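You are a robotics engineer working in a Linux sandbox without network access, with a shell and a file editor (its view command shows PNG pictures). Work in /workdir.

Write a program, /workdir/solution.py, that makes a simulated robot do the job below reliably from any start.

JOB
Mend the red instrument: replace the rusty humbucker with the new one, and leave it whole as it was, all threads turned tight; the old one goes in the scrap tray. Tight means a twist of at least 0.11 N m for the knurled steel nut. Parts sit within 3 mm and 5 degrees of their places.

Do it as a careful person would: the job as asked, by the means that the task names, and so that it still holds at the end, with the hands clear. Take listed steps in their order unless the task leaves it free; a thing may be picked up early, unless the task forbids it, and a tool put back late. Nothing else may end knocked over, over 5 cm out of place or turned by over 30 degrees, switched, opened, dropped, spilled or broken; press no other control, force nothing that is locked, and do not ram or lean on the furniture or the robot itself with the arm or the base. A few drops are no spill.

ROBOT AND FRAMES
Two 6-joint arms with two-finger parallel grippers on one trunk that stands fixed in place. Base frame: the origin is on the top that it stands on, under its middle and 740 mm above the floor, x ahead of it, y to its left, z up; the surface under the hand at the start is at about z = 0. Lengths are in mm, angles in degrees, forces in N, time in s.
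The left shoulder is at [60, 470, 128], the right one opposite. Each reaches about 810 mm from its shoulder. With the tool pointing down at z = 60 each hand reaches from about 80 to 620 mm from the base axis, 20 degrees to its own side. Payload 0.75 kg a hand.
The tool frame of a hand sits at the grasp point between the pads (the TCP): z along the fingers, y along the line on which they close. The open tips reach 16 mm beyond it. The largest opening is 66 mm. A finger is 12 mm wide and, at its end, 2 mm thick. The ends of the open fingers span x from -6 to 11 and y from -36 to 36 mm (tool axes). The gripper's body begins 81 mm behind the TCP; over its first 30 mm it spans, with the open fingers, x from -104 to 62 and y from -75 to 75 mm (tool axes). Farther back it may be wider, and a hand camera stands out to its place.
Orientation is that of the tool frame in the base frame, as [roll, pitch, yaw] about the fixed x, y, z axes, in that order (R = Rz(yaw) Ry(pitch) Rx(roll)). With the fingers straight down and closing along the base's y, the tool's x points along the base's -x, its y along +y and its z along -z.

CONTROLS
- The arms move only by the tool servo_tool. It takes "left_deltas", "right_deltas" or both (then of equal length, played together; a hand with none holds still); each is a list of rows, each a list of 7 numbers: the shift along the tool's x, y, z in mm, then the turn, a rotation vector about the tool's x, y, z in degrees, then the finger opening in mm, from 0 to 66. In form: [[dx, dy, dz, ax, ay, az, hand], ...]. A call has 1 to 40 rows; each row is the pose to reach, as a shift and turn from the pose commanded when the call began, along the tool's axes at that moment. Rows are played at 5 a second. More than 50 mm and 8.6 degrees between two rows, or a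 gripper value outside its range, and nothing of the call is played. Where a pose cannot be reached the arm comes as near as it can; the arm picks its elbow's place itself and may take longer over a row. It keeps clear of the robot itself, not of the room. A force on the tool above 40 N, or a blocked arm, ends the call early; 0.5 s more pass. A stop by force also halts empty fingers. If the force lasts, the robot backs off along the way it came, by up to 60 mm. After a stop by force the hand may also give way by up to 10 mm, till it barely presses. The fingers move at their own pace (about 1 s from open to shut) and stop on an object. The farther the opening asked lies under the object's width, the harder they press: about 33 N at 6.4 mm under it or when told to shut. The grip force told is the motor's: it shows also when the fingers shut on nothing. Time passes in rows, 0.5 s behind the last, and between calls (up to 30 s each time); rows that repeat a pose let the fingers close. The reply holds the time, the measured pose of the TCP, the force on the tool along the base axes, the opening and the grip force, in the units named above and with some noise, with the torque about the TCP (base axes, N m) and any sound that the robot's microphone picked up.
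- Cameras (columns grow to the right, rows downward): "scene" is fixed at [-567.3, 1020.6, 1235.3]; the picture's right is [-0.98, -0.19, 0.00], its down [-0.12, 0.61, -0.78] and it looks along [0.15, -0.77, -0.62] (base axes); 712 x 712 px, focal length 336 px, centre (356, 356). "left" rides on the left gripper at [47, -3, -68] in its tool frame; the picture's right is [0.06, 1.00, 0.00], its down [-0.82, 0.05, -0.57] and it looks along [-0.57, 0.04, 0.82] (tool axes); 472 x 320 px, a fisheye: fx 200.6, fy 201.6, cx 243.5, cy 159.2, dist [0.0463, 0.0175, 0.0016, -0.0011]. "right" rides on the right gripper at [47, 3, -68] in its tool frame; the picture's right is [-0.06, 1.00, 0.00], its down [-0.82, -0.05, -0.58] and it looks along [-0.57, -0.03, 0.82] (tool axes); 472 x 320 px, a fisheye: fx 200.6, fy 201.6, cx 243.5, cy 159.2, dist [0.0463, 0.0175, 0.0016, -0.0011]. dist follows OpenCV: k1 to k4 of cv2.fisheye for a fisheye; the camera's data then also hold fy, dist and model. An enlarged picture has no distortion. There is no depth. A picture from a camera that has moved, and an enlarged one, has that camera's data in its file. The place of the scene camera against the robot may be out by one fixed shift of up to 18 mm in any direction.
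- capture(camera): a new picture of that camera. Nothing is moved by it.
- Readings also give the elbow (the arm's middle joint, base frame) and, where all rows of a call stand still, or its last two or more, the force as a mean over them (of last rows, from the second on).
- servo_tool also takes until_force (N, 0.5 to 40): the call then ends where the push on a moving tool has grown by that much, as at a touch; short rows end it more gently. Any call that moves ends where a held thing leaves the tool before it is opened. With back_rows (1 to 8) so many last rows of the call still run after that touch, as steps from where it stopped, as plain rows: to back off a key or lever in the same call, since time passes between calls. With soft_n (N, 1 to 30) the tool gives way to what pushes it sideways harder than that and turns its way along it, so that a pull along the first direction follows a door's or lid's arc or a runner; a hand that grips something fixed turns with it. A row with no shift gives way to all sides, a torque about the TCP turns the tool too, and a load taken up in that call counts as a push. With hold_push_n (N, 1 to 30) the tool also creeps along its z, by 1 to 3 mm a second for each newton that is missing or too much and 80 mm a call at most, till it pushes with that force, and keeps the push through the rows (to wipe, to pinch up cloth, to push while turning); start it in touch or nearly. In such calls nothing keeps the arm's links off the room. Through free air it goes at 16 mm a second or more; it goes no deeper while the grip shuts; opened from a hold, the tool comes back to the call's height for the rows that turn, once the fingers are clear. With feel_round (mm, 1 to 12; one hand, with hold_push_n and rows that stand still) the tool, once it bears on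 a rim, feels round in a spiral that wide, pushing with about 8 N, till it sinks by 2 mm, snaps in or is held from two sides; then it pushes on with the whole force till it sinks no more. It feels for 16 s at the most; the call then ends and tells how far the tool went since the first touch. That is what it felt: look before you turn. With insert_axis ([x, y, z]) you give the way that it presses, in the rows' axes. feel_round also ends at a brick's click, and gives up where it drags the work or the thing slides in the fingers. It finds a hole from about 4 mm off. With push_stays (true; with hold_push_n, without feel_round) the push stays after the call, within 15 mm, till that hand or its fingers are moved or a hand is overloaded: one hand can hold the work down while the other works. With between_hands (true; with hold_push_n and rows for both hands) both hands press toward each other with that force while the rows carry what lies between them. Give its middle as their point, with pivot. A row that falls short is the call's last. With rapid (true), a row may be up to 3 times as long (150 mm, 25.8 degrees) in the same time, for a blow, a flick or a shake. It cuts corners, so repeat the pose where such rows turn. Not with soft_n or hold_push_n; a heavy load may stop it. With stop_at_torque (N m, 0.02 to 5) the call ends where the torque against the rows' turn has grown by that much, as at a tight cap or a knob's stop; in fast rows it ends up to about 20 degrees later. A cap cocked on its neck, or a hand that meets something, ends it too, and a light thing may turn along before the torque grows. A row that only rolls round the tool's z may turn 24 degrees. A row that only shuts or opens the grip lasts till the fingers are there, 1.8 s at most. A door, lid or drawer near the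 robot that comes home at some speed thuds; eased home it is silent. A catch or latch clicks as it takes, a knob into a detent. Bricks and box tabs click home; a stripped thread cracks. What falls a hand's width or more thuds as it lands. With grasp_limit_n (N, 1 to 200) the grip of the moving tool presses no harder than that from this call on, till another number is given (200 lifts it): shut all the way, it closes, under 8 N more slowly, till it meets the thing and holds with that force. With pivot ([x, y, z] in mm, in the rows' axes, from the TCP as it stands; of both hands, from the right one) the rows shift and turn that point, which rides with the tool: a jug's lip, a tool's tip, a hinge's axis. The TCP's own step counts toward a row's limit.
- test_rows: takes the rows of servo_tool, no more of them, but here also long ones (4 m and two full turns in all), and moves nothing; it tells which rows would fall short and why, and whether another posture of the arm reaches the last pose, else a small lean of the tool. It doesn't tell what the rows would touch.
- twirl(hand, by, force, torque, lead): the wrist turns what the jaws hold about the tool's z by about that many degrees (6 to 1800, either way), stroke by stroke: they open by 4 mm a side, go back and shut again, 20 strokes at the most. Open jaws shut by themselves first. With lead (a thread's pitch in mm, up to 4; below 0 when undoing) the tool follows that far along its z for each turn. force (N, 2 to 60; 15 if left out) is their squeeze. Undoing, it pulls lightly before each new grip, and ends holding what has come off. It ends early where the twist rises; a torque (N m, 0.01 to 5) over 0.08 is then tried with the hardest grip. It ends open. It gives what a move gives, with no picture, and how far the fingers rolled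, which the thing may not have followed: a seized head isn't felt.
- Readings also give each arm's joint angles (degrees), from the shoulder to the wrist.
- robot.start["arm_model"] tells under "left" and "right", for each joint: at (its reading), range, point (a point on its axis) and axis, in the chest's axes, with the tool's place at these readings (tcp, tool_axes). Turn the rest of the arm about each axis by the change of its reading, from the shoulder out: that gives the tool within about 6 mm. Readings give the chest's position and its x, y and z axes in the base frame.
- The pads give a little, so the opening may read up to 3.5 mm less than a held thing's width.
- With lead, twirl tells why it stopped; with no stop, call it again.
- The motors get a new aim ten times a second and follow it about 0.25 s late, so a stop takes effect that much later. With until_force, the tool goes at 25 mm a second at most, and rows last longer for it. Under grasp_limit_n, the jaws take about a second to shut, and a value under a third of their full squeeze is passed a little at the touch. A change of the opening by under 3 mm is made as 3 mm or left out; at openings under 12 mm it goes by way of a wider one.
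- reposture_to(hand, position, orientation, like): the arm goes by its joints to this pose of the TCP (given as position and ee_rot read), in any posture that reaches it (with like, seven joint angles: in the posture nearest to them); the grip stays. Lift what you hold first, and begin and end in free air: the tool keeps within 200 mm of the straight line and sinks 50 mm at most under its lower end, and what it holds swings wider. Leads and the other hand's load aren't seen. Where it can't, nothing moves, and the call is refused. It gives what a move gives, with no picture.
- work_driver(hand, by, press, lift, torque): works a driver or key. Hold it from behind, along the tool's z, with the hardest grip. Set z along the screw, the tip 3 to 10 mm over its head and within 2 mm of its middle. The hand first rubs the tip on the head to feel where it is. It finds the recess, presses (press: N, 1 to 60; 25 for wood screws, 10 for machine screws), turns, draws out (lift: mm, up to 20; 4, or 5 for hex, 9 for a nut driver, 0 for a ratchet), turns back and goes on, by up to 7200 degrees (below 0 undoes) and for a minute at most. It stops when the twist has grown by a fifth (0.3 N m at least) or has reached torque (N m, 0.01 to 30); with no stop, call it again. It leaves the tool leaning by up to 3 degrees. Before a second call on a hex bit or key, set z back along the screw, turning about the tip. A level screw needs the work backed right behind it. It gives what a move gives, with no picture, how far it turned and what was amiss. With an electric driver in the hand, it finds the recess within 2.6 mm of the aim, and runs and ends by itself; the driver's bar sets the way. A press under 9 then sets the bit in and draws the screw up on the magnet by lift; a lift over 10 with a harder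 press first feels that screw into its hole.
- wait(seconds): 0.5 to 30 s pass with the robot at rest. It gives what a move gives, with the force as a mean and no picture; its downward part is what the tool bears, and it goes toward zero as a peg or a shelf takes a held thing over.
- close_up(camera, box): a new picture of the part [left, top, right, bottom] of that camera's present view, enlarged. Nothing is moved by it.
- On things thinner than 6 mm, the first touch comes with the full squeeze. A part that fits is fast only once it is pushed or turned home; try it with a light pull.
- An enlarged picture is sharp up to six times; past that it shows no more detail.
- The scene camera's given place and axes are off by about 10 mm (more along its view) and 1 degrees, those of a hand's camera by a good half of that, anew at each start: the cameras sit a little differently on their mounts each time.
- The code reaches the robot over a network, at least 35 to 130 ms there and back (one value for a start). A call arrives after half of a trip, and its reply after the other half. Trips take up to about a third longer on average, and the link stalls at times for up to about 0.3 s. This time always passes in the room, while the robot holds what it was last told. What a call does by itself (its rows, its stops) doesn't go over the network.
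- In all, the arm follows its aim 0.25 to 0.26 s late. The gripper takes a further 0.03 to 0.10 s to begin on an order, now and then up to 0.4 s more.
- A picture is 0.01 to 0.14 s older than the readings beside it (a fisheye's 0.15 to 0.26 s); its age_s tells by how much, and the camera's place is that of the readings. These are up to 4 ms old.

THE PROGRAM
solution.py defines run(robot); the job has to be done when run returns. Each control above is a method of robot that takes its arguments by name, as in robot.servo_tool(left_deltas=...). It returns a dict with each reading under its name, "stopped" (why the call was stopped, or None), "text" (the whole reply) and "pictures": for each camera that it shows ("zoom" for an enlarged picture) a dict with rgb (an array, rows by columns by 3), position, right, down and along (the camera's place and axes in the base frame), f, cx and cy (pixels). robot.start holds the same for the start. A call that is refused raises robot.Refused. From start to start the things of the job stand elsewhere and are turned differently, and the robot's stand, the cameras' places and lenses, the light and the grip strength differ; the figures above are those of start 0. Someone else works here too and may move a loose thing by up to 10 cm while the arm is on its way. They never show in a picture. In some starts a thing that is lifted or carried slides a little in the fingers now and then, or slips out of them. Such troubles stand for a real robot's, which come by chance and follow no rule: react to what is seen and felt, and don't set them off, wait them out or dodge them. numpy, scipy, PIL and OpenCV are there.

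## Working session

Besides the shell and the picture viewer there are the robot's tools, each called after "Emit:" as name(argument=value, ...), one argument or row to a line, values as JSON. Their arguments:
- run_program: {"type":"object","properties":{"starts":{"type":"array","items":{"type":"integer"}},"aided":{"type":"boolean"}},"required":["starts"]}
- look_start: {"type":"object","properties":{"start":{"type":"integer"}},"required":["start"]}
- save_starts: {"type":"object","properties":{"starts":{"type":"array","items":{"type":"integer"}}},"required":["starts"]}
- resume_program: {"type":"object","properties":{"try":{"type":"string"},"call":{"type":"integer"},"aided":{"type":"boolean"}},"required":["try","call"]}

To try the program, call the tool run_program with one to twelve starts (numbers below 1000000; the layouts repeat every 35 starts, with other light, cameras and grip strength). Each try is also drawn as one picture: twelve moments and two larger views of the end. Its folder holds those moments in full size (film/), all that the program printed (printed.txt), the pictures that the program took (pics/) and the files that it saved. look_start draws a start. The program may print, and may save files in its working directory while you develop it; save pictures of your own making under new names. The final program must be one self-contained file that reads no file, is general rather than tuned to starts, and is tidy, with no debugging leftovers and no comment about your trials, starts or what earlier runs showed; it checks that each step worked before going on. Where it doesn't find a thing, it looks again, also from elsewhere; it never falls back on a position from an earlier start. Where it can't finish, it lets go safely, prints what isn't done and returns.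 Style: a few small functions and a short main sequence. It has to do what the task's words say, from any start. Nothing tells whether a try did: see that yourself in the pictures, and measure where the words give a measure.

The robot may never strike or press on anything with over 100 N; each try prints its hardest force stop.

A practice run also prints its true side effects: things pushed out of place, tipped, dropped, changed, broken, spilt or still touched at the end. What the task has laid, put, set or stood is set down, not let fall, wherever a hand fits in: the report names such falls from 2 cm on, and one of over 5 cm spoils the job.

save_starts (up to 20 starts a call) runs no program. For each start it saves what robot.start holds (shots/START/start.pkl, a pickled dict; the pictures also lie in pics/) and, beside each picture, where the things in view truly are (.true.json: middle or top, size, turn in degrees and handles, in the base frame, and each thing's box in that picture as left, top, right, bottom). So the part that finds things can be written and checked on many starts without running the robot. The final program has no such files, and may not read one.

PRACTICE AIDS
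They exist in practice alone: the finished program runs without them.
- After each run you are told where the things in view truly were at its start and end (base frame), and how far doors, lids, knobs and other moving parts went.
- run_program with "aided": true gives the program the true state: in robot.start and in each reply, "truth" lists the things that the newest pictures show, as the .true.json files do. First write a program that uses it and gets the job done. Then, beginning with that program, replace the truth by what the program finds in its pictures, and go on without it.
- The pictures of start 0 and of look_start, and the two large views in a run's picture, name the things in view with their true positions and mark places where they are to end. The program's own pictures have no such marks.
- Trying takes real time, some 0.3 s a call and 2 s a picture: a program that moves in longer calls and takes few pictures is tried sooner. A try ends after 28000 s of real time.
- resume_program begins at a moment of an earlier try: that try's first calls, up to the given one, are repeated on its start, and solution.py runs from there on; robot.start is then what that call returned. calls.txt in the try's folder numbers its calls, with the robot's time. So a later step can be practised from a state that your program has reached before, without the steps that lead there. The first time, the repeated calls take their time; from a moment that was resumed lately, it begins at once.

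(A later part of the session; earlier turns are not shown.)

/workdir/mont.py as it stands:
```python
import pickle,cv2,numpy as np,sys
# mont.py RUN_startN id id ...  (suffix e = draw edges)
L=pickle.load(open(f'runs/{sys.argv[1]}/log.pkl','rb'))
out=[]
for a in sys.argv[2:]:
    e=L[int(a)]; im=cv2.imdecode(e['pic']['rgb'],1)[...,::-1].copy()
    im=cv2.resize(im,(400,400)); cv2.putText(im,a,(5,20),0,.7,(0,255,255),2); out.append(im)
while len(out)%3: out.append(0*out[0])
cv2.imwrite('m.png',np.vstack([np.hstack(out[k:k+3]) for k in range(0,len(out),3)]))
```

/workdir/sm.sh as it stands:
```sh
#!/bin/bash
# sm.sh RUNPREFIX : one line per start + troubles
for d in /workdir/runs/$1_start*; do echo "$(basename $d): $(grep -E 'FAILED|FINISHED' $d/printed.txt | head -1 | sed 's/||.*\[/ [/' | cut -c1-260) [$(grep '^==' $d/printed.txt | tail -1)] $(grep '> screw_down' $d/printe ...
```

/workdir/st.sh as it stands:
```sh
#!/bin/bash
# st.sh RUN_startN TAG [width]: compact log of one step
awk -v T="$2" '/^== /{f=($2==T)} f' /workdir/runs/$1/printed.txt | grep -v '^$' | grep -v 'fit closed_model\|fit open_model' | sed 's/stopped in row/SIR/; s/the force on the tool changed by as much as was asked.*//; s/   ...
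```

Emit:
run_program(
  starts=[206,212,213,214,215,216,217,218,219,220,221,222],
  aided=false,
)

```text
start 206: the program ran to its end; ended at 1608 s after 1242 calls; force stops 0; side effects: none; picture: runs/086_start206/film.png
truly, at the start (base frame, mm): new humbucker middle [137.0, -188.0, 14.0], turned 26.0 degrees; scratch plate middle [349.0, -33.0, 58.0], turned -90.0 degrees; knurled steel nut middle [266.0, -83.0, 56.0], turned -90.0 degrees; rusty humbucker middle [366.0, -63.0, 50.0], turned -90.0 degrees; scrap tray top [287.0, -438.0, 4.0], turned 53.0 degrees; bass neck middle [415.0, 516.0, 13.0], turned -90.0 degrees; scrap tray middle [287.0, -438.0, 15.0], turned 53.0 degrees; bass tuner middle [201.0, 505.0, 28.0], turned -94.0 degrees; bass tuner middle [204.0, 390.0, 28.0], turned -88.0 degrees; folded teal t-shirt middle [324.0, -698.0, 31.0], turned -89.0 degrees; bass tuner middle [204.0, 620.0, 28.0], turned -87.0 degrees; leaflet middle [605.0, 707.0, 133.0], turned -90.0 degrees; bass tuner middle [202.0, 275.0, 28.0], turned -92.0 degrees; folded teal t-shirt middle [327.0, -694.0, 10.0], turned -91.0 degrees; leaflet middle [608.0, -117.0, 133.0], turned -85.0 degrees
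truly, at the end (base frame, mm): new humbucker middle [366.0, -63.0, 50.0], turned 90.0 degrees; scratch plate middle [349.0, -34.0, 58.0], turned -90.0 degrees; knurled steel nut middle [277.0, 15.0, 56.0], turned -83.0 degrees; knurled steel nut middle [270.0, -35.0, 56.0], turned -80.0 degrees; knurled steel nut middle [266.0, -83.0, 56.0], turned 155.0 degrees; dome knob middle [277.0, 15.0, 71.0], turned -76.0 degrees; dome knob middle [270.0, -35.0, 71.0], turned -106.0 degrees; rusty humbucker middle [283.0, -429.0, 18.0], turned 144.0 degrees; scrap tray top [287.0, -438.0, 4.0], turned 53.0 degrees; bass tuner middle [202.0, 275.0, 28.0], turned -92.0 degrees; scrap tray middle [287.0, -438.0, 15.0], turned 53.0 degrees; bass tuner middle [204.0, 390.0, 28.0], turned -88.0 degrees; bass neck middle [415.0, 516.0, 13.0], turned -90.0 degrees; bass tuner middle [201.0, 505.0, 28.0], turned -94.0 degrees; leaflet middle [608.0, -117.0, 133.0], turned -85.0 degrees; bass tuner middle [204.0, 620.0, 28.0], turned -87.0 degrees

start 212: the program ran to its end; ended at 1408 s after 1104 calls; force stops 0; side effects: none; picture: runs/086_start212/film.png
truly, at the start (base frame, mm): new humbucker middle [267.0, -391.0, 14.0], turned -76.0 degrees; scratch plate middle [349.0, 17.0, 58.0], turned -90.0 degrees; knurled steel nut middle [277.0, 65.0, 56.0], turned -90.0 degrees; knurled steel nut middle [270.0, 15.0, 56.0], turned -90.0 degrees; knurled steel nut middle [266.0, -33.0, 56.0], turned -90.0 degrees; dome knob middle [277.0, 65.0, 71.0], turned -90.0 degrees; dome knob middle [270.0, 15.0, 71.0], turned -90.0 degrees; rusty humbucker middle [366.0, -13.0, 50.0], turned -90.0 degrees; scrap tray top [433.0, -359.0, 4.0], turned -101.0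 degrees; scrap tray middle [433.0, -359.0, 15.0], turned -101.0 degrees; leaflet middle [630.0, -210.0, 133.0], turned -90.0 degrees; bass tuner middle [202.0, 325.0, 28.0], turned -92.0 degrees
truly, at the end (base frame, mm): new humbucker middle [366.0, -12.0, 50.0], turned -90.0 degrees; scratch plate middle [349.0, 17.0, 58.0], turned -90.0 degrees; knurled steel nut middle [277.0, 65.0, 56.0], turned -76.0 degrees; knurled steel nut middle [270.0, 15.0, 56.0], turned -101.0 degrees; knurled steel nut middle [266.0, -33.0, 56.0], turned -79.0 degrees; dome knob middle [277.0, 65.0, 71.0], turned -95.0 degrees; dome knob middle [270.0, 15.0, 71.0], turned -90.0 degrees; rusty humbucker middle [422.0, -354.0, 18.0], turned 170.0 degrees; scrap tray top [433.0, -359.0, 4.0], turned -101.0 degrees; bass tuner middle [202.0, 325.0, 28.0], turned -92.0 degrees; scrap tray middle [433.0, -359.0, 15.0], turned -101.0 degrees; bass tuner middle [204.0, 440.0, 28.0], turned -88.0 degrees; leaflet middle [630.0, -210.0, 133.0], turned -90.0 degrees; bass neck middle [415.0, 566.0, 13.0], turned -90.0 degrees; bass tuner middle [201.0, 555.0, 28.0], turned -94.0 degrees; folded teal t-shirt middle [324.0, -648.0, 31.0], turned -89.0 degrees

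start 213: the program ran to its end; ended at 852 s after 1031 calls; force stops 0; side effects: none; picture: runs/086_start213/film.png
truly, at the start (base frame, mm): new humbucker middle [237.0, -276.0, 14.0], turned 84.0 degrees; scratch plate middle [349.0, 17.0, 58.0], turned -90.0 degrees; knurled steel nut middle [277.0, 65.0, 56.0], turned -90.0 degrees; knurled steel nut middle [270.0, 15.0, 56.0], turned -90.0 degrees; knurled steel nut middle [266.0, -33.0, 56.0], turned -90.0 degrees; dome knob middle [277.0, 65.0, 71.0], turned -90.0 degrees; dome knob middle [270.0, 15.0, 71.0], turned -90.0 degrees; rusty humbucker middle [366.0, -13.0, 50.0], turned -90.0 degrees; scrap tray top [376.0, -360.0, 4.0], turned -89.0 degrees; scrap tray middle [376.0, -360.0, 15.0], turned -89.0 degrees; bass tuner middle [202.0, 325.0, 28.0], turned -92.0 degrees; leaflet middle [620.0, -173.0, 133.0], turned -87.0 degrees
truly, at the end (base frame, mm): new humbucker middle [237.0, -276.0, 14.0], turned 84.0 degrees; scratch plate middle [349.0, 17.0, 58.0], turned -90.0 degrees; knurled steel nut middle [270.0, 15.0, 56.0], turned -90.0 degrees; knurled steel nut middle [266.0, -33.0, 56.0], turned -90.0 degrees; dome knob middle [247.0, 178.0, 9.0], turned -89.0 degrees; dome knob middle [216.0, 142.0, 9.0], turned -88.0 degrees; rusty humbucker middle [366.0, -13.0, 50.0], turned -90.0 degrees; scrap tray top [376.0, -360.0, 4.0], turned -89.0 degrees; scrap tray middle [376.0, -360.0, 15.0], turned -89.0 degrees; bass tuner middle [202.0, 325.0, 28.0], turned -92.0 degrees; bass tuner middle [204.0, 440.0, 28.0], turned -88.0 degrees; leaflet middle [620.0, -173.0, 133.0], turned -87.0 degrees; bass neck middle [415.0, 566.0, 13.0], turned -90.0 degrees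; bass tuner middle [201.0, 555.0, 28.0], turned -94.0 degrees; folded teal t-shirt middle [324.0, -648.0, 31.0], turned -89.0 degrees; folded teal t-shirt middle [327.0, -644.0, 10.0], turned -91.0 degrees

start 214: the program ran to its end; ended at 1504 s after 1234 calls; force stops 0; side effects: none; picture: runs/086_start214/film.png
truly, at the start (base frame, mm): new humbucker middle [174.0, -270.0, 14.0], turned -154.0 degrees; scratch plate middle [349.0, 17.0, 58.0], turned -90.0 degrees; knurled steel nut middle [277.0, 65.0, 56.0], turned -90.0 degrees; knurled steel nut middle [270.0, 15.0, 56.0], turned -90.0 degrees; knurled steel nut middle [266.0, -33.0, 56.0], turned -90.0 degrees; dome knob middle [277.0, 65.0, 71.0], turned -90.0 degrees; dome knob middle [270.0, 15.0, 71.0], turned -90.0 degrees; rusty humbucker middle [366.0, -13.0, 50.0], turned -90.0 degrees; scrap tray top [332.0, -386.0, 4.0], turned -172.0 degrees; scrap tray middle [332.0, -386.0, 15.0], turned -172.0 degrees; leaflet middle [617.0, -41.0, 133.0], turned -93.0 degrees; bass tuner middle [202.0, 325.0, 28.0], turned -92.0 degrees
truly, at the end (base frame, mm): new humbucker middle [366.0, -13.0, 50.0], turned -90.0 degrees; scratch plate middle [350.0, 16.0, 58.0], turned -90.0 degrees; knurled steel nut middle [277.0, 65.0, 56.0], turned -122.0 degrees; knurled steel nut middle [270.0, 15.0, 56.0], turned -56.0 degrees; knurled steel nut middle [266.0, -33.0, 56.0], turned -86.0 degrees; dome knob middle [277.0, 65.0, 71.0], turned -93.0 degrees; dome knob middle [270.0, 15.0, 71.0], turned -105.0 degrees; rusty humbucker middle [320.0, -391.0, 18.0], turned -173.0 degrees; scrap tray top [332.0, -386.0, 4.0], turned -172.0 degrees; scrap tray middle [332.0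, -386.0, 15.0], turned -172.0 degrees; bass tuner middle [202.0, 325.0, 28.0], turned -92.0 degrees; bass tuner middle [204.0, 440.0, 28.0], turned -88.0 degrees; bass neck middle [415.0, 566.0, 13.0], turned -90.0 degrees; bass tuner middle [201.0, 555.0, 28.0], turned -94.0 degrees; leaflet middle [617.0, -41.0, 133.0], turned -93.0 degrees; folded teal t-shirt middle [324.0, -648.0, 31.0], turned -89.0 degrees

start 215: the program ran to its end; ended at 1439 s after 1152 calls; force stops 0; side effects: none; picture: runs/086_start215/film.png
truly, at the start (base frame, mm): new humbucker middle [272.0, -349.0, 14.0], turned -124.0 degrees; scratch plate middle [349.0, 17.0, 58.0], turned -90.0 degrees; knurled steel nut middle [270.0, 15.0, 56.0], turned -90.0 degrees; knurled steel nut middle [266.0, -33.0, 56.0], turned -90.0 degrees; dome knob middle [277.0, 65.0, 71.0], turned -90.0 degrees; dome knob middle [270.0, 15.0, 71.0], turned -90.0 degrees; rusty humbucker middle [366.0, -13.0, 50.0], turned -90.0 degrees; scrap tray top [410.0, -416.0, 4.0], turned -94.0 degrees; bass neck middle [415.0, 566.0, 13.0], turned -90.0 degrees; scrap tray middle [410.0, -416.0, 15.0], turned -94.0 degrees; bass tuner middle [204.0, 440.0, 28.0], turned -88.0 degrees; bass tuner middle [201.0, 555.0, 28.0], turned -94.0 degrees; bass tuner middle [202.0, 325.0, 28.0], turned -92.0 degrees; leaflet middle [610.0, -142.0, 133.0], turned -93.0 degrees; bass tuner middle [204.0, 670.0, 28.0], turned -87.0 degrees; leaflet middle [605.0, 757.0, 133.0], turned -90.0 degrees
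truly, at the end (base frame, mm): new humbucker middle [366.0, -13.0, 50.0], turned -90.0 degrees; scratch plate middle [349.0, 16.0, 58.0], turned -91.0 degrees; knurled steel nut middle [277.0, 65.0, 56.0], turned -104.0 degrees; knurled steel nut middle [270.0, 15.0, 56.0], turned -69.0 degrees; knurled steel nut middle [266.0, -33.0, 56.0], turned 177.0 degrees; dome knob middle [277.0, 65.0, 71.0], turned -93.0 degrees; dome knob middle [270.0, 15.0, 71.0], turned -109.0 degrees; rusty humbucker middle [403.0, -409.0, 18.0], turned 178.0 degrees; bass tuner middle [202.0, 325.0, 28.0], turned -92.0 degrees; scrap tray middle [410.0, -416.0, 15.0], turned -94.0 degrees; bass tuner middle [204.0, 440.0, 28.0], turned -88.0 degrees; leaflet middle [610.0, -142.0, 133.0], turned -93.0 degrees; bass neck middle [415.0, 566.0, 13.0], turned -90.0 degrees; bass tuner middle [201.0, 555.0, 28.0], turned -94.0 degrees; folded teal t-shirt middle [324.0, -648.0, 31.0], turned -89.0 degrees; folded teal t-shirt middle [327.0, -644.0, 10.0], turned -91.0 degrees

start 216: the program ran to its end; ended at 1631 s after 1302 calls; force stops 0; side effects: none; picture: runs/086_start216/film.png
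truly, at the start (base frame, mm): new humbucker middle [273.0, -289.0, 14.0], turned 98.0 degrees; scratch plate middle [349.0, 17.0, 58.0], turned -90.0 degrees; knurled steel nut middle [266.0, -33.0, 56.0], turned -90.0 degrees; dome knob middle [277.0, 65.0, 71.0], turned -90.0 degrees; dome knob middle [270.0, 15.0, 71.0], turned -90.0 degrees; rusty humbucker middle [366.0, -13.0, 50.0], turned -90.0 degrees; scrap tray top [364.0, -426.0, 4.0], turned -88.0 degrees; scrap tray middle [364.0, -426.0, 15.0], turned -88.0 degrees; leaflet middle [617.0, -191.0, 133.0], turned -93.0 degrees; folded teal t-shirt middle [324.0, -648.0, 31.0], turned -89.0 degrees; folded teal t-shirt middle [327.0, -644.0, 10.0], turned -91.0 degrees; bass tuner middle [202.0, 325.0, 28.0], turned -92.0 degrees
truly, at the end (base frame, mm): new humbucker middle [366.0, -13.0, 50.0], turned 90.0 degrees; scratch plate middle [350.0, 16.0, 58.0], turned -90.0 degrees; knurled steel nut middle [277.0, 65.0, 56.0], turned -95.0 degrees; knurled steel nut middle [270.0, 15.0, 56.0], turned -133.0 degrees; knurled steel nut middle [266.0, -33.0, 56.0], turned -110.0 degrees; dome knob middle [277.0, 65.0, 71.0], turned -99.0 degrees; dome knob middle [270.0, 15.0, 71.0], turned -41.0 degrees; rusty humbucker middle [354.0, -423.0, 18.0], turned -179.0 degrees; scrap tray top [364.0, -426.0, 4.0], turned -88.0 degrees; bass tuner middle [202.0, 325.0, 28.0], turned -92.0 degrees; scrap tray middle [364.0, -426.0, 15.0], turned -88.0 degrees; bass tuner middle [204.0, 440.0, 28.0], turned -88.0 degrees; leaflet middle [617.0, -191.0, 133.0], turned -93.0 degrees; bass neck middle [415.0, 566.0, 13.0], turned -90.0 degrees; bass tuner middle [201.0, 555.0, 28.0], turned -94.0 degrees;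 folded teal t-shirt middle [324.0, -648.0, 31.0], turned -89.0 degrees

start 217: the program ran to its end; ended at 1546 s after 1216 calls; force stops 0; side effects: none; picture: runs/086_start217/film.png
truly, at the start (base frame, mm): new humbucker middle [124.0, -292.0, 14.0], turned 105.0 degrees; scratch plate middle [349.0, 17.0, 58.0], turned -90.0 degrees; knurled steel nut middle [277.0, 65.0, 56.0], turned -90.0 degrees; knurled steel nut middle [270.0, 15.0, 56.0], turned -90.0 degrees; knurled steel nut middle [266.0, -33.0, 56.0], turned -90.0 degrees; dome knob middle [277.0, 65.0, 71.0], turned -90.0 degrees; dome knob middle [270.0, 15.0, 71.0], turned -90.0 degrees; rusty humbucker middle [366.0, -13.0, 50.0], turned -90.0 degrees; scrap tray top [527.0, -414.0, 4.0], turned -91.0 degrees; scrap tray middle [527.0, -414.0, 15.0], turned -91.0 degrees; leaflet middle [610.0, -67.0, 133.0], turned -90.0 degrees; folded teal t-shirt middle [324.0, -648.0, 31.0], turned -89.0 degrees; folded teal t-shirt middle [327.0, -644.0, 10.0], turned -91.0 degrees; bass tuner middle [202.0, 325.0, 28.0], turned -92.0 degrees
truly, at the end (base frame, mm): new humbucker middle [367.0, -12.0, 50.0], turned 90.0 degrees; scratch plate middle [350.0, 17.0, 58.0], turned -90.0 degrees; knurled steel nut middle [277.0, 65.0, 56.0], turned -148.0 degrees; knurled steel nut middle [270.0, 15.0, 56.0], turned 88.0 degrees; knurled steel nut middle [266.0, -33.0, 56.0], turned -95.0 degrees; dome knob middle [277.0, 65.0, 71.0], turned -91.0 degrees; dome knob middle [270.0, 15.0, 71.0], turned -90.0 degrees; rusty humbucker middle [515.0, -416.0, 18.0], turned 178.0 degrees; scrap tray top [527.0, -414.0, 4.0], turned -91.0 degrees; bass tuner middle [202.0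, 325.0, 28.0], turned -92.0 degrees; bass tuner middle [204.0, 440.0, 28.0], turned -88.0 degrees; scrap tray middle [527.0, -414.0, 15.0], turned -91.0 degrees; bass neck middle [415.0, 566.0, 13.0], turned -90.0 degrees; bass tuner middle [201.0, 555.0, 28.0], turned -94.0 degrees; leaflet middle [610.0, -67.0, 133.0], turned -90.0 degrees; folded teal t-shirt middle [324.0, -648.0, 31.0], turned -89.0 degrees

start 218: the program ran to its end; ended at 1440 s after 1192 calls; force stops 0; side effects: none; picture: runs/086_start218/film.png
truly, at the start (base frame, mm): new humbucker middle [77.0, -312.0, 14.0], turned -51.0 degrees; scratch plate middle [349.0, 17.0, 58.0], turned -90.0 degrees; knurled steel nut middle [277.0, 65.0, 56.0], turned -90.0 degrees; knurled steel nut middle [270.0, 15.0, 56.0], turned -90.0 degrees; knurled steel nut middle [266.0, -33.0, 56.0], turned -90.0 degrees; dome knob middle [277.0, 65.0, 71.0], turned -90.0 degrees; dome knob middle [270.0, 15.0, 71.0], turned -90.0 degrees; rusty humbucker middle [366.0, -13.0, 50.0], turned -90.0 degrees; scrap tray top [362.0, -382.0, 4.0], turned -111.0 degrees; scrap tray middle [362.0, -382.0, 15.0], turned -111.0 degrees; folded teal t-shirt middle [324.0, -648.0, 31.0], turned -89.0 degrees; folded teal t-shirt middle [327.0, -644.0, 10.0], turned -91.0 degrees; leaflet middle [622.0, -113.0, 133.0], turned -89.0 degrees; bass tuner middle [202.0, 325.0, 28.0], turned -92.0 degrees
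truly, at the end (base frame, mm): new humbucker middle [367.0, -13.0, 50.0], turned -90.0 degrees; scratch plate middle [349.0, 16.0, 58.0], turned -90.0 degrees; knurled steel nut middle [277.0, 65.0, 56.0], turned -175.0 degrees; knurled steel nut middle [270.0, 15.0, 56.0], turned -95.0 degrees; knurled steel nut middle [266.0, -33.0, 56.0], turned -119.0 degrees; dome knob middle [277.0, 65.0, 71.0], turned -89.0 degrees; dome knob middle [270.0, 15.0, 71.0], turned -94.0 degrees; rusty humbucker middle [347.0, -382.0, 18.0], turned 158.0 degrees; scrap tray top [362.0, -382.0, 4.0], turned -111.0 degrees; bass tuner middle [202.0, 325.0, 28.0], turned -92.0 degrees; scrap tray middle [362.0, -382.0, 15.0], turned -111.0 degrees; bass tuner middle [204.0, 440.0, 28.0], turned -88.0 degrees; bass neck middle [415.0, 566.0, 13.0], turned -90.0 degrees; leaflet middle [622.0, -113.0, 133.0], turned -89.0 degrees; bass tuner middle [201.0, 555.0, 28.0], turned -94.0 degrees; folded teal t-shirt middle [324.0, -648.0, 31.0], turned -89.0 degrees

start 219: the program ran to its end; ended at 1632 s after 1265 calls; force stops 0; side effects: none; picture: runs/086_start219/film.png
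truly, at the start (base frame, mm): new humbucker middle [193.0, -332.0, 14.0], turned -2.0 degrees; scratch plate middle [349.0, 17.0, 58.0], turned -90.0 degrees; knurled steel nut middle [277.0, 65.0, 56.0], turned -90.0 degrees; knurled steel nut middle [270.0, 15.0, 56.0], turned -90.0 degrees; knurled steel nut middle [266.0, -33.0, 56.0], turned -90.0 degrees; dome knob middle [277.0, 65.0, 71.0], turned -90.0 degrees; dome knob middle [270.0, 15.0, 71.0], turned -90.0 degrees; rusty humbucker middle [366.0, -13.0, 50.0], turned -90.0 degrees; scrap tray top [357.0, -388.0, 4.0], turned -83.0 degrees; scrap tray middle [357.0, -388.0, 15.0], turned -83.0 degrees; leaflet middle [610.0, -165.0, 133.0], turned -95.0 degrees; folded teal t-shirt middle [324.0, -648.0, 31.0], turned -89.0 degrees; folded teal t-shirt middle [327.0, -644.0, 10.0], turned -91.0 degrees; bass tuner middle [202.0, 325.0, 28.0], turned -92.0 degrees
truly, at the end (base frame, mm): new humbucker middle [366.0, -13.0, 50.0], turned -90.0 degrees; scratch plate middle [349.0, 17.0, 58.0], turned -90.0 degrees; knurled steel nut middle [277.0, 65.0, 56.0], turned -43.0 degrees; knurled steel nut middle [270.0, 15.0, 56.0], turned 143.0 degrees; knurled steel nut middle [266.0, -33.0, 56.0], turned -91.0 degrees; dome knob middle [277.0, 65.0, 71.0], turned -89.0 degrees; dome knob middle [270.0, 15.0, 71.0], turned -91.0 degrees; rusty humbucker middle [346.0, -392.0, 18.0], turned -173.0 degrees; scrap tray top [357.0, -388.0, 4.0], turned -83.0 degrees; bass tuner middle [202.0, 325.0, 28.0], turned -92.0 degrees; scrap tray middle [357.0, -388.0, 15.0], turned -83.0 degrees; bass tuner middle [204.0, 440.0, 28.0], turned -88.0 degrees; leaflet middle [610.0, -165.0, 133.0], turned -95.0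 degrees; bass neck middle [415.0, 566.0, 13.0], turned -90.0 degrees; bass tuner middle [201.0, 555.0, 28.0], turned -94.0 degrees; folded teal t-shirt middle [324.0, -648.0, 31.0], turned -89.0 degrees

start 220: the program ran to its end; ended at 1700 s after 1316 calls; force stops 0; side effects: none; picture: runs/086_start220/film.png
truly, at the start (base frame, mm): new humbucker middle [190.0, -351.0, 14.0], turned -70.0 degrees; scratch plate middle [349.0, 17.0, 58.0], turned -90.0 degrees; knurled steel nut middle [266.0, -33.0, 56.0], turned -90.0 degrees; dome knob middle [277.0, 65.0, 71.0], turned -90.0 degrees; dome knob middle [270.0, 15.0, 71.0], turned -90.0 degrees; rusty humbucker middle [366.0, -13.0, 50.0], turned -90.0 degrees; scrap tray top [377.0, -357.0, 4.0], turned -100.0 degrees; scrap tray middle [377.0, -357.0, 15.0], turned -100.0 degrees; folded teal t-shirt middle [324.0, -648.0, 31.0], turned -89.0 degrees; folded teal t-shirt middle [327.0, -644.0, 10.0], turned -91.0 degrees; leaflet middle [608.0, -133.0, 133.0], turned -89.0 degrees; bass tuner middle [202.0, 325.0, 28.0], turned -92.0 degrees
truly, at the end (base frame, mm): new humbucker middle [366.0, -13.0, 50.0], turned -90.0 degrees; scratch plate middle [349.0, 16.0, 58.0], turned -90.0 degrees; knurled steel nut middle [277.0, 65.0, 56.0], turned -59.0 degrees; knurled steel nut middle [270.0, 15.0, 56.0], turned -95.0 degrees; knurled steel nut middle [266.0, -33.0, 56.0], turned -73.0 degrees; dome knob middle [277.0, 65.0, 71.0], turned -90.0 degrees; dome knob middle [270.0, 15.0, 71.0], turned -76.0 degrees; rusty humbucker middle [367.0, -351.0, 18.0], turned 171.0 degrees; scrap tray top [377.0, -357.0, 4.0], turned -100.0 degrees; scrap tray middle [377.0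, -357.0, 15.0], turned -100.0 degrees; bass tuner middle [202.0, 325.0, 28.0], turned -92.0 degrees; bass tuner middle [204.0, 440.0, 28.0], turned -88.0 degrees; leaflet middle [608.0, -133.0, 133.0], turned -89.0 degrees; bass neck middle [415.0, 566.0, 13.0], turned -90.0 degrees; bass tuner middle [201.0, 555.0, 28.0], turned -94.0 degrees; folded teal t-shirt middle [324.0, -648.0, 31.0], turned -89.0 degrees

start 221: the program ran to its end; ended at 1550 s after 1264 calls; force stops 0; side effects: none; picture: runs/086_start221/film.png
truly, at the start (base frame, mm): new humbucker middle [215.0, -429.0, 14.0], turned 29.0 degrees; scratch plate middle [349.0, 17.0, 58.0], turned -90.0 degrees; knurled steel nut middle [266.0, -33.0, 56.0], turned -90.0 degrees; dome knob middle [277.0, 65.0, 71.0], turned -90.0 degrees; dome knob middle [270.0, 15.0, 71.0], turned -90.0 degrees; rusty humbucker middle [366.0, -13.0, 50.0], turned -90.0 degrees; scrap tray top [499.0, -393.0, 4.0], turned -92.0 degrees; scrap tray middle [499.0, -393.0, 15.0], turned -92.0 degrees; leaflet middle [603.0, -25.0, 133.0], turned -89.0 degrees; folded teal t-shirt middle [324.0, -648.0, 31.0], turned -89.0 degrees; folded teal t-shirt middle [327.0, -644.0, 10.0], turned -91.0 degrees; bass tuner middle [202.0, 325.0, 28.0], turned -92.0 degrees
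truly, at the end (base frame, mm): new humbucker middle [366.0, -13.0, 50.0], turned 90.0 degrees; scratch plate middle [350.0, 16.0, 58.0], turned -90.0 degrees; knurled steel nut middle [277.0, 65.0, 56.0], turned -89.0 degrees; knurled steel nut middle [270.0, 15.0, 56.0], turned -40.0 degrees; knurled steel nut middle [266.0, -33.0, 56.0], turned -112.0 degrees; dome knob middle [277.0, 65.0, 71.0], turned -89.0 degrees; dome knob middle [270.0, 15.0, 71.0], turned -94.0 degrees; rusty humbucker middle [496.0, -386.0, 18.0], turned 180.0 degrees; scrap tray top [499.0, -393.0, 4.0], turned -92.0 degrees; bass tuner middle [202.0, 325.0, 28.0], turned -92.0 degrees; bass tuner middle [204.0, 440.0, 28.0], turned -88.0 degrees; scrap tray middle [499.0, -393.0, 15.0], turned -92.0 degrees; bass neck middle [415.0, 566.0, 13.0], turned -90.0 degrees; bass tuner middle [201.0, 555.0, 28.0], turned -94.0 degrees; leaflet middle [603.0, -25.0, 133.0], turned -89.0 degrees; folded teal t-shirt middle [324.0, -648.0, 31.0], turned -89.0 degrees

start 222: the program ran to its end; ended at 1420 s after 1111 calls; force stops 0; side effects: none; picture: runs/086_start222/film.png
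truly, at the start (base frame, mm): new humbucker middle [214.0, -367.0, 14.0], turned -77.0 degrees; scratch plate middle [349.0, 17.0, 58.0], turned -90.0 degrees; knurled steel nut middle [277.0, 65.0, 56.0], turned -90.0 degrees; knurled steel nut middle [270.0, 15.0, 56.0], turned -90.0 degrees; knurled steel nut middle [266.0, -33.0, 56.0], turned -90.0 degrees; dome knob middle [277.0, 65.0, 71.0], turned -90.0 degrees; dome knob middle [270.0, 15.0, 71.0], turned -90.0 degrees; rusty humbucker middle [366.0, -13.0, 50.0], turned -90.0 degrees; scrap tray top [378.0, -353.0, 4.0], turned -67.0 degrees; bass tuner middle [204.0, 440.0, 28.0], turned -88.0 degrees; scrap tray middle [378.0, -353.0, 15.0], turned -67.0 degrees; bass neck middle [415.0, 566.0, 13.0], turned -90.0 degrees; bass tuner middle [201.0, 555.0, 28.0], turned -94.0 degrees; bass tuner middle [202.0, 325.0, 28.0], turned -92.0 degrees; bass tuner middle [204.0, 670.0, 28.0], turned -87.0 degrees; leaflet middle [618.0, -163.0, 133.0], turned -86.0 degrees
truly, at the end (base frame, mm): new humbucker middle [366.0, -13.0, 50.0], turned -90.0 degrees; scratch plate middle [349.0, 17.0, 58.0], turned -90.0 degrees; knurled steel nut middle [277.0, 65.0, 56.0], turned -75.0 degrees; knurled steel nut middle [270.0, 15.0, 56.0], turned -131.0 degrees; knurled steel nut middle [266.0, -33.0, 56.0], turned -87.0 degrees; dome knob middle [277.0, 65.0, 71.0], turned -87.0 degrees; dome knob middle [270.0, 15.0, 71.0], turned -91.0 degrees; rusty humbucker middle [367.0, -355.0, 18.0], turned -157.0 degrees; scrap tray top [378.0, -353.0, 4.0], turned -67.0 degrees; scrap tray middle [378.0, -353.0, 15.0], turned -67.0 degrees; bass tuner middle [202.0, 325.0, 28.0], turned -92.0 degrees; bass tuner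 middle [204.0, 440.0, 28.0], turned -88.0 degrees; leaflet middle [618.0, -163.0, 133.0], turned -86.0 degrees; bass neck middle [415.0, 566.0, 13.0], turned -90.0 degrees; bass tuner middle [201.0, 555.0, 28.0], turned -94.0 degrees; folded teal t-shirt middle [324.0, -648.0, 31.0], turned -89.0 degrees
```

```bash
cd /workdir && ./sm.sh 086 | cut -c1-200 | head -90
```

```text
086_start206: FINISHED [== clear call 1234] 0.205 0.200 0.190  2 snaps 
086_start212: FINISHED [== clear call 1096] 0.200 0.195 0.195  2 snaps 
086_start213: FAILED undo0 the left hand does not get hold of the nut  ['run', 'carry_out', 'undo_nut', 'take_off', 'handle'] [== undo0 call 151]  0 snaps 
 undo0 found [346.2 31.9 62.8 84. 80. ] mid [346. 28. 64.] true []
 undo0  left hand fell short of its goal
 undo0 found [349.1 29.3 58.3 89.7 90.3] mid [349. 25. 58.] true []
 undo0  nut is not where it was
 undo0 found [385.3 -1.8 47.4 1.5 50. ] mid [385. -5. 50.] true []
 undo0 Beginning the step again: the left hand does not get hold of the nut
 undo0  nut lies out of the right hand's reach
 undo0 found [ 408.6 55.8 3.7 -132.8 119.6] mid [409. 52. 2.] true []
 undo0 Beginning the step again: the right hand does not get hold of the nut
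 undo0  nut lies out of the left hand's reach
 undo0 found [383.3 4.5 54.7 -0.4 42.6] mid [383. 2. 58.] true []
086_start214: FINISHED [== clear call 1226] 0.190 0.215 0.195  2 snaps 
086_start215: FINISHED [== clear call 1144] 0.200 0.155 0.185  2 snaps 
 pull1 found [196.3 164.9 3.2 2.8 0.9] mid [196. 165. 12.] true []
086_start216: FINISHED [== clear call 1294] 0.185 0.205 0.200  2 snaps 
 nut1  nut is not where it was
 nut1 found [389.4 173.2 1.3 -2.4 1.5] mid [390. 173. 5.] true []
086_start217: FINISHED [== clear call 1208] 0.190 0.185 0.180  2 snaps 
086_start218: FINISHED [== clear call 1184] 0.155 0.185 0.185  2 snaps 
086_start219: FINISHED [== clear call 1257] 0.195 0.185 0.185  2 snaps 
 nut1  nut is not where it was
 nut1 found [376.6 202. 1. -1.4 1.1] mid [377. 202. 5.] true []
086_start220: FINISHED [== clear call 1308] 0.190 0.185 0.190  2 snaps 
 new  new humbucker is not where it was
 new found [ 227.4 -397.1 -2. 8.7 1.2] mid [ 227. -397. 11.] true []
 new found [ 217.5 -319.9 21.8 8.3 179.4] mid [ 217. -320. 9.] true []
086_start221: FINISHED [== clear call 1256] 0.185 0.190 0.220  2 snaps 
 new found [ 217.7 -338.8 1.9 3.7 1.2] mid [ 218. -339. 15.] true []
086_start222: FINISHED [== clear call 1108] 0.185 0.190 0.185  2 snaps 
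```

```bash
cd /workdir && ./st.sh 086_start213 undo0 170 | grep -v '^ l roll\|^ l grip\|^ > fix' | sed -n '12,140p'
```

```text
 l home_in [279.8 61.1 72.1] miss [ 0. -0.3 -1.9] [-0.1 -0.1 0.1] gap 28.0 c187 
 l home_in [279.9 61.2 72.1] miss [ 0.8 -1.2 1.1] [-0.3 -0.2 -0. ] gap 28.0 c188 
 l home_in [279.7 61.1 72.1] miss [-1. 1.2 -0.5] [ 0.2 0.2 -0. ] gap 28.0 c189 
 l home_in [280.1 61.2 72.1] miss [ 0.6 -1.3 0.3] [-0.3 -0.2 -0.2] gap 28.0 c190 
 l home_in [280.1 61.2 72.1] miss [ 0.3 -0. 0.2] [0. 0.1 0.1] gap 28.0 c191 
 l home_in [280.1 61.3 72.1] miss [ 0.8 -0.3 -0.4] [-0.1 -0.1 0.2] gap 28.0 c200 
 l feel [279.4 61.3 82.4] miss [-0.2 -0.3 3.8] [-0.4 -0.2 0. ] gap 16.0 c207 
 l feel [279.6 61.6 100.6] miss [ 0.3 -0.6 4.2] [-0.7 -0.3 -0.1] gap 16.0 c208 
 fit nut_model #[52] share 0.76 ev 2.8 d [0.45 0.53 1.44] [ 0.29 -0.07 0.92]
 > see_held True [-0.18 0.19 -1.44 -0.31 -0.05 -1.18]
Trying again: the nut slipped out of the fingers
 l travel [280.2 63. 132.4] miss [0. 0. 0.] [-0. -0. -0.1] gap 65.8 c214 
  (best ev #[58]:2.7 #[59]:4.6 #[60]:2.7 #[61]:2.8 #[66]:5.7)
 l travel [280. 80. 200.] miss [-0.5 -0.2 2.1] [-0.3 -0.4 -0.2] gap 65.8 c230 
 l travel [280. 80. 200.] miss [-0.6 -0.5 2.4] [-0.5 -0. -0.2] gap 65.8 c231 
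  (best ev #[72]:4.0 #[73]:2.5 #[74]:2.8 #[78]:5.7)
 l travel [280. 83.4 200. ] miss [-0.9 -0.8 1.4] [-0.3 0.2 -0.1] gap 65.8 c245 
 > tune left sag [ 0.02 -1.04 -0.43 0.23 0.19 0. ] friction [0.09 0.75 0.37 0.14 0.29 0.16]
 l travel [280. 83.4 200. ] miss [-0.3 -0.8 -0.2] [-0.1 -0.1 0. ] gap 65.8 c251 
  (best ev #[85]:4.4 #[87]:2.8)
 l travel [350. 80. 200.] miss [ 1. 0.3 -0.5] [ 0.1 -0.5 0.1] gap 65.8 c265 
 l travel [350. 80. 200.] miss [1.4 0.4 1.2] [ 0.1 -0.5 -0. ] gap 65.8 c266 
  (best ev #[97]:2.8)
 l travel [280. 80. 200.] miss [ 1.3 -1. 0.2] [-0.3 -0.2 0.2] gap 65.8 c280 
 l travel [280. 80. 200.] miss [ 1.2 1. -2.3] [ 0.3 -0.1 -0.2] gap 65.8 c281 
 fit nut_model #[116] share 0.78 ev 2.7 d [-13.03 -8.66 14.52] [-12.69 4.96 21.25]
  (best ev #[111]:4.9 #[115]:2.8 #[117]:5.6)
 l travel [280. 193.4 200. ] miss [ 1. -0.2 -3.2] [ 0.4 0.2 -0. ] gap 65.8 c295 
 > tune left sag [ 0. -0.66 -0.48 0.06 -0.07 -0.12] friction [0.09 0.62 0.38 0.22 0.3 0.14]
 l travel [280. 193.4 200. ] miss [-0.2 -0.1 1. ] [-0.2 -0.2 0.3] gap 65.8 c301 
 fit nut_model #[127] share 0.78 ev 2.7 d [11.99 2.51 1.59] [-4.08 -9.63 2.99]
  (best ev #[125]:4.3 #[130]:4.6 #[131]:5.7)
 l travel [370. 193.4 200. ] miss [0.3 0.4 0.2] [ 0.2 -0.2 0.2] gap 65.8 c315 
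 l travel [370. 193.4 200. ] miss [ 0.6 -0.3 0.3] [ 0. -0.2 0.2] gap 65.8 c316 
 fit nut_model #[141] share 0.76 ev 2.5 d [-3.32 7.1 -6.15] [16.85 13.78 9.82]
  (best ev #[139]:2.9 #[140]:3.2)
 > search nut [346.2 31.9 62.8 84. 80. ] mid [346. 28. 64.] true []
 > choose_grasp [346.2 31.9 62.8 -84.6 80. ] [-14.16 1.77 -5.9 0. -60. 0. ] 28.0
 l travel [250.8 173.8 200. ] miss [0.2 2.4 0.9] [-0.2 -0.2 0.2] gap 65.8 c331 
 l travel [250.8 173.8 200. ] miss [ 0.1 0.5 -1.6] [0.2 0.3 0.1] gap 65.8 c332 
 > free_spot [ 455.2 152.7 2.8 -150.9 20. ]
 l travel [312.9 0.7 133. ] miss [ 0.1 -0.2 3.3] [-0.1 -0.2 -0.1] gap 27.7 c436 
Trying again: the left hand fell short of its goal
 l travel [285.9 3.4 140.5] miss [ 1.1 -1.1 -3.1] [ 0.2 -0.3 -0.2] gap 65.8 c440 
 fit nut_model #[160] share 0.90 ev 2.5 d [-10.9 3.24 2.55] [-11.92 -11.97 -0.84]
  (best ev #[150]:2.8 #[151]:2.8 #[153]:4.1 #[155]:2.9 #[156]:2.9)
 l travel [310. 80. 200.] miss [ 1.1 -2.4 -15.4] [ 2.2 0.3 -0.3] gap 65.8 c456 
 l travel [310. 80. 200.] miss [ 0.4 -3.5 -16.2] [ 2.1 0.8 -0.6] gap 65.8 c457 
  (best ev #[165]:2.9 #[167]:2.8 #[169]:4.8 #[172]:5.7)
 l travel [380. 80. 200.] miss [ -0.1 -5.5 -13.4] [ 1.6 0.2 -0.6] gap 65.8 c471 
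 l travel [380. 80. 200.] miss [ 0.5 -3.6 -13.5] [ 1.8 0.3 -0.6] gap 65.8 c472 
 fit nut_model #[181] share 0.76 ev 2.5 d [ 11.16 -7.64 -10.59] [-0.51 29.17 -1.19]
  (best ev #[180]:2.8)
 l travel [310. 80. 200.] miss [ 1. -3.6 -13.4] [ 1.5 0.4 -0.4] gap 65.8 c486 
 l travel [310. 80. 200.] miss [ -0.5 -1.6 -13.6] [ 2.1 0.8 -0.4] gap 65.8 c487 
  (best ev #[191]:2.8 #[192]:2.8 #[194]:5.0 #[198]:5.5 #[200]:2.5)
 l travel [310. 157.9 200. ] miss [ 0.9 -3.5 -10.1] [ 1.3 0.3 -0.7] gap 65.8 c501 
 l travel [310. 157.9 200. ] miss [-1.3 -2.7 -8.5] [ 1.5 0.6 -0.4] gap 65.8 c502 
  (best ev #[208]:5.0 #[212]:5.7)
 l travel [400. 157.9 200. ] miss [-0.3 -2.2 -3.4] [ 0.8 -0.4 -0.4] gap 65.8 c516 
 l travel [400. 157.9 200. ] miss [-0.7 -1.4 -3.7] [ 0.9 -0.1 -0.4] gap 65.8 c517 
  (best ev #[218]:3.0 #[222]:2.8)
 > search nut [349.1 29.3 58.3 89.7 90.3] mid [349. 25. 58.] true []
 > choose_grasp [349.1 29.3 58.3 -90.9 90.3] [-13. 0. -13. -0. -90. 0.] 28.0
 l travel [250.8 173.8 200. ] miss [ 0.3 -2.3 -11.3] [ 1.7 0.6 -0.5] gap 65.8 c532 
 l travel [250.8 173.8 200. ] miss [ 0.1 -1.4 -9.3] [ 1.3 0.8 -0.1] gap 65.8 c533 
 > free_spot [380. 144.1 8.6 -0.9 90. ]
 l travel [358.7 23.8 135.9] miss [ 0.8 -1.8 -7.9] [ 0.8 0.2 -0.3] gap 27.7 c748 
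 > tune left sag [ 0. -1.07 -0.81 0.01 0.12 -0.03] friction [0.09 0.82 0.37 0.16 0.19 0.19]
 l travel [358.7 23.8 130.6] miss [ 0.9 -0.1 -0.1] [-0.1 -0.4 0.3] gap 27.7 c754 
 fit nut_model #[232] share 0.32 ev -1.3 d [6.52 6.85 7.45] [-1.24 0.07 0.19]
  (best ev #[233]:-0.6)
Trying again: the nut is not where it was
 l travel [360.6 22.4 136.4] miss [-1. 1. -0.1] [ 0.1 0.1 -0.1] gap 65.8 c759 
  (best ev #[239]:4.7)
 l travel [310. 80. 200.] miss [-1.1 1. -3.3] [ 0.4 0.3 -0.1] gap 65.8 c773 
 > tune left sag [-0.05 -1.04 -0.36 -0.11 -0.15 -0.01] friction [0.09 0.73 0.44 0.18 0.22 0.14]
 l travel [310. 80. 200.] miss [-0.5 -0.1 -0.1] [0.2 0.3 0.1] gap 65.8 c779 
  (best ev #[249]:2.8 #[251]:2.8 #[253]:4.8 #[255]:5.7)
 l travel [380. 80. 200.] miss [-0.4 -1.1 0.4] [ 0.1 -0.2 -0.1] gap 65.8 c793 
 l travel [380. 80. 200.] miss [-0.2 0.1 0.1] [ 0.2 -0. -0.3] gap 65.8 c794 
  (best ev #[264]:2.7 #[265]:2.7)
 l travel [310. 80. 200.] miss [0.7 0.3 0.1] [-0.1 0.2 0.2] gap 65.8 c809 
 l travel [310. 80. 200.] miss [ 0.6 -0. -0.8] [-0.1 -0. 0.2] gap 65.8 c810 
  (best ev #[276]:2.8 #[277]:2.8 #[279]:4.8 #[280]:2.5 #[283]:5.6)
 l travel [310. 155.3 200. ] miss [-0.3 0.4 -1.2] [ 0.1 0.2 -0.4] gap 65.8 c824 
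 l travel [310. 155.3 200. ] miss [ 0.3 -0.4 0.5] [ 0. -0. 0.] gap 65.8 c825 
  (best ev #[293]:4.9 #[296]:5.8 #[299]:4.8)
 l travel [400. 155.3 200. ] miss [ 0.3 -0.2 5.4] [-0.4 -0.7 0.2] gap 65.8 c839 
 l travel [400. 155.3 200. ] miss [-0.1 -0.3 -1. ] [ 0.2 0.1 -0. ] gap 65.8 c840 
 fit nut_model #[302] share 0.79 ev 2.8 d [ 0.72 0.77 -5.02] [28.73 -3.67 -1.28]
 fit nut_model #[304] share 0.82 ev 3.0 d [ 0.54 -1.16 -8.11] [23.82 -0.97 -0.42]
 fit nut_model #[311] share 0.81 ev 2.9 d [-9.85 1.49 -8.48] [ 0.28 -31.83 -0.29]
  (best ev #[303]:3.2)
 > search nut [385.3 -1.8 47.4 1.5 50. ] mid [385. -5. 50.] true []
 l travel [300. 260. 220.] miss [-0.3 0. -3.3] [ 0.3 0.8 -0.1] gap 65.8 c855 
 l travel [300. 260. 220.] miss [-0. 0. 0.1] [-0.1 -0.1 0. ] gap 65.8 c856 
Beginning the step again: the left hand does not get hold of the nut
 r travel [ 250. -345.8 200. ] miss [ 0.6 0.7 -1.4] [-0.4 0. 0.1] gap 65.8 c857 
 r travel [ 250. -345.8 200. ] miss [ 0.1 -0.2 0.6] [ 0. -0.2 0.1] gap 65.8 c858 
 > free_spot [ 222. -346. 0. -0.9 0. ]
Trying again: the nut lies out of the right hand's reach
 r travel [310. -80. 200.] miss [1.6 0.6 4.8] [ 0.4 -0.2 -0.3] gap 65.8 c863 
 r travel [310. -80. 200.] miss [ 1.7 -0.6 3.5] [ 0.1 -0.4 -0.1] gap 65.8 c864 
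  (best ev #[319]:2.8 #[320]:2.8 #[321]:2.9 #[325]:2.8)
 r travel [380. -80. 200.] miss [0.9 0.3 4.9] [ 0.2 -0.5 0. ] gap 65.8 c880 
 > tune right sag [ 0.01 -0.83 -0.74 -0.1 0.05 0.01] friction [0.1 0.77 0.45 0.2 0.18 0.2 ]
 r travel [380. -80. 200.] miss [ 0.3 -0.8 -0.5] [-0.1 -0.1 -0.1] gap 65.8 c886 
 r travel [310. -80. 200.] miss [-0.7 -1.2 0.9] [-0.1 0.3 -0.2] gap 65.8 c900 
 r travel [310. -80. 200.] miss [-0.3 -0.6 0.9] [-0. 0.2 0. ] gap 65.8 c901 
 r travel [ 310. -134.9 200. ] miss [-1.8 -0. -0.4] [-0.2 0.1 -0. ] gap 65.8 c915 
 r travel [ 310. -134.9 200. ] miss [-0.8 0.8 0.9] [ 0.1 -0.1 -0.1] gap 65.8 c916 
 fit nut_model #[366] share 0.79 ev 2.8 d [ -8.22 -0.48 -18.36] [ 0.64 29.07 -0.2 ]
  (best ev #[367]:4.9)
 r travel [ 400. -134.9 200. ] miss [ 0.2 -0.5 4.7] [ 0.2 -0.5 0.2] gap 65.8 c930 
 r travel [ 400. -134.9 200. ] miss [0.4 0. 1.4] [ 0.3 -0.2 -0.2] gap 65.8 c931 
  (best ev #[375]:2.8)
 > search nut [ 408.6 55.8 3.7 -132.8 119.6] mid [409. 52. 2.] true []
 r travel [ 300. -280. 220.] miss [-0.5 0.7 -4.6] [-0.4 0.7 0. ] gap 65.8 c945 
 r travel [ 300. -280. 220.] miss [0.3 0.8 0.7] [ 0.2 -0.3 -0. ] gap 65.8 c946 
Beginning the step again: the right hand does not get hold of the nut
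 l travel [250.8 173.8 200. ] miss [-0.6 2.1 -3.7] [0.5 0.2 0.3] gap 65.8 c947 
 l travel [250.8 173.8 200. ] miss [-0.2 -0.8 -0.2] [-0.1 0.2 -0.1] gap 65.8 c948 
 > free_spot [204. 190. 0. -0.9 0. ]
Trying again: the nut lies out of the left hand's reach
 l travel [310. 80. 200.] miss [ 1.4 -0.4 1.6] [-0.4 -0.3 -0. ] gap 65.8 c953 
 l travel [310. 80. 200.] miss [-0.1 0.9 1.1] [-0.1 -0. 0. ] gap 65.8 c954 
  (best ev #[391]:2.8)
 l travel [380. 80. 200.] miss [-0.2 -0.8 1.7] [-0.4 -0.3 -0.2] gap 65.8 c968 
```

```bash
cd /workdir && grep -n 'c20[7-9]\|c21[0-6]' runs/086_start213/printed.txt | cut -c1-260 | head -20; sed -n 205,218p runs/086_start213/calls.txt; rm -f m.png; python3 mont.py 086_start213 52 53 54 55 56 67 68 106 107
```

```text
207:  l feel [279.4  61.3  82.4] miss [-0.2 -0.3  3.8] [-0.4 -0.2  0. ] gap 16.0 c207 
208:  l feel [279.6  61.6 100.6] miss [ 0.3 -0.6  4.2] [-0.7 -0.3 -0.1] gap 16.0 c208 
209:  l roll at [279.4  62.2  96.7] j6 61.1 F [-0.7, 1.4, -0.7] Tz -0.02 gap 16.0 c209 
213:  l grip at [280.2  63.  132.4] j6 60.4 F [-0.5, -0.3, 0.1] Tz 0.04 gap 11.0 c213 
214:  l travel [280.2  63.  132.4] miss [0. 0. 0.] [-0.  -0.  -0.1] gap 65.8 c214 
205 248.7 s servo_tool
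206 252.4 s servo_tool
207 254.1 s servo_tool
208 256.3 s servo_tool
209 258.1 s servo_tool
210 258.1 s close_up
211 260.3 s servo_tool
212 261.0 s reposture_to
213 262.0 s servo_tool
214 263.8 s servo_tool
215 263.8 s close_up
216 264.0 s close_up
217 264.5 s close_up
218 265.9 s close_up
```

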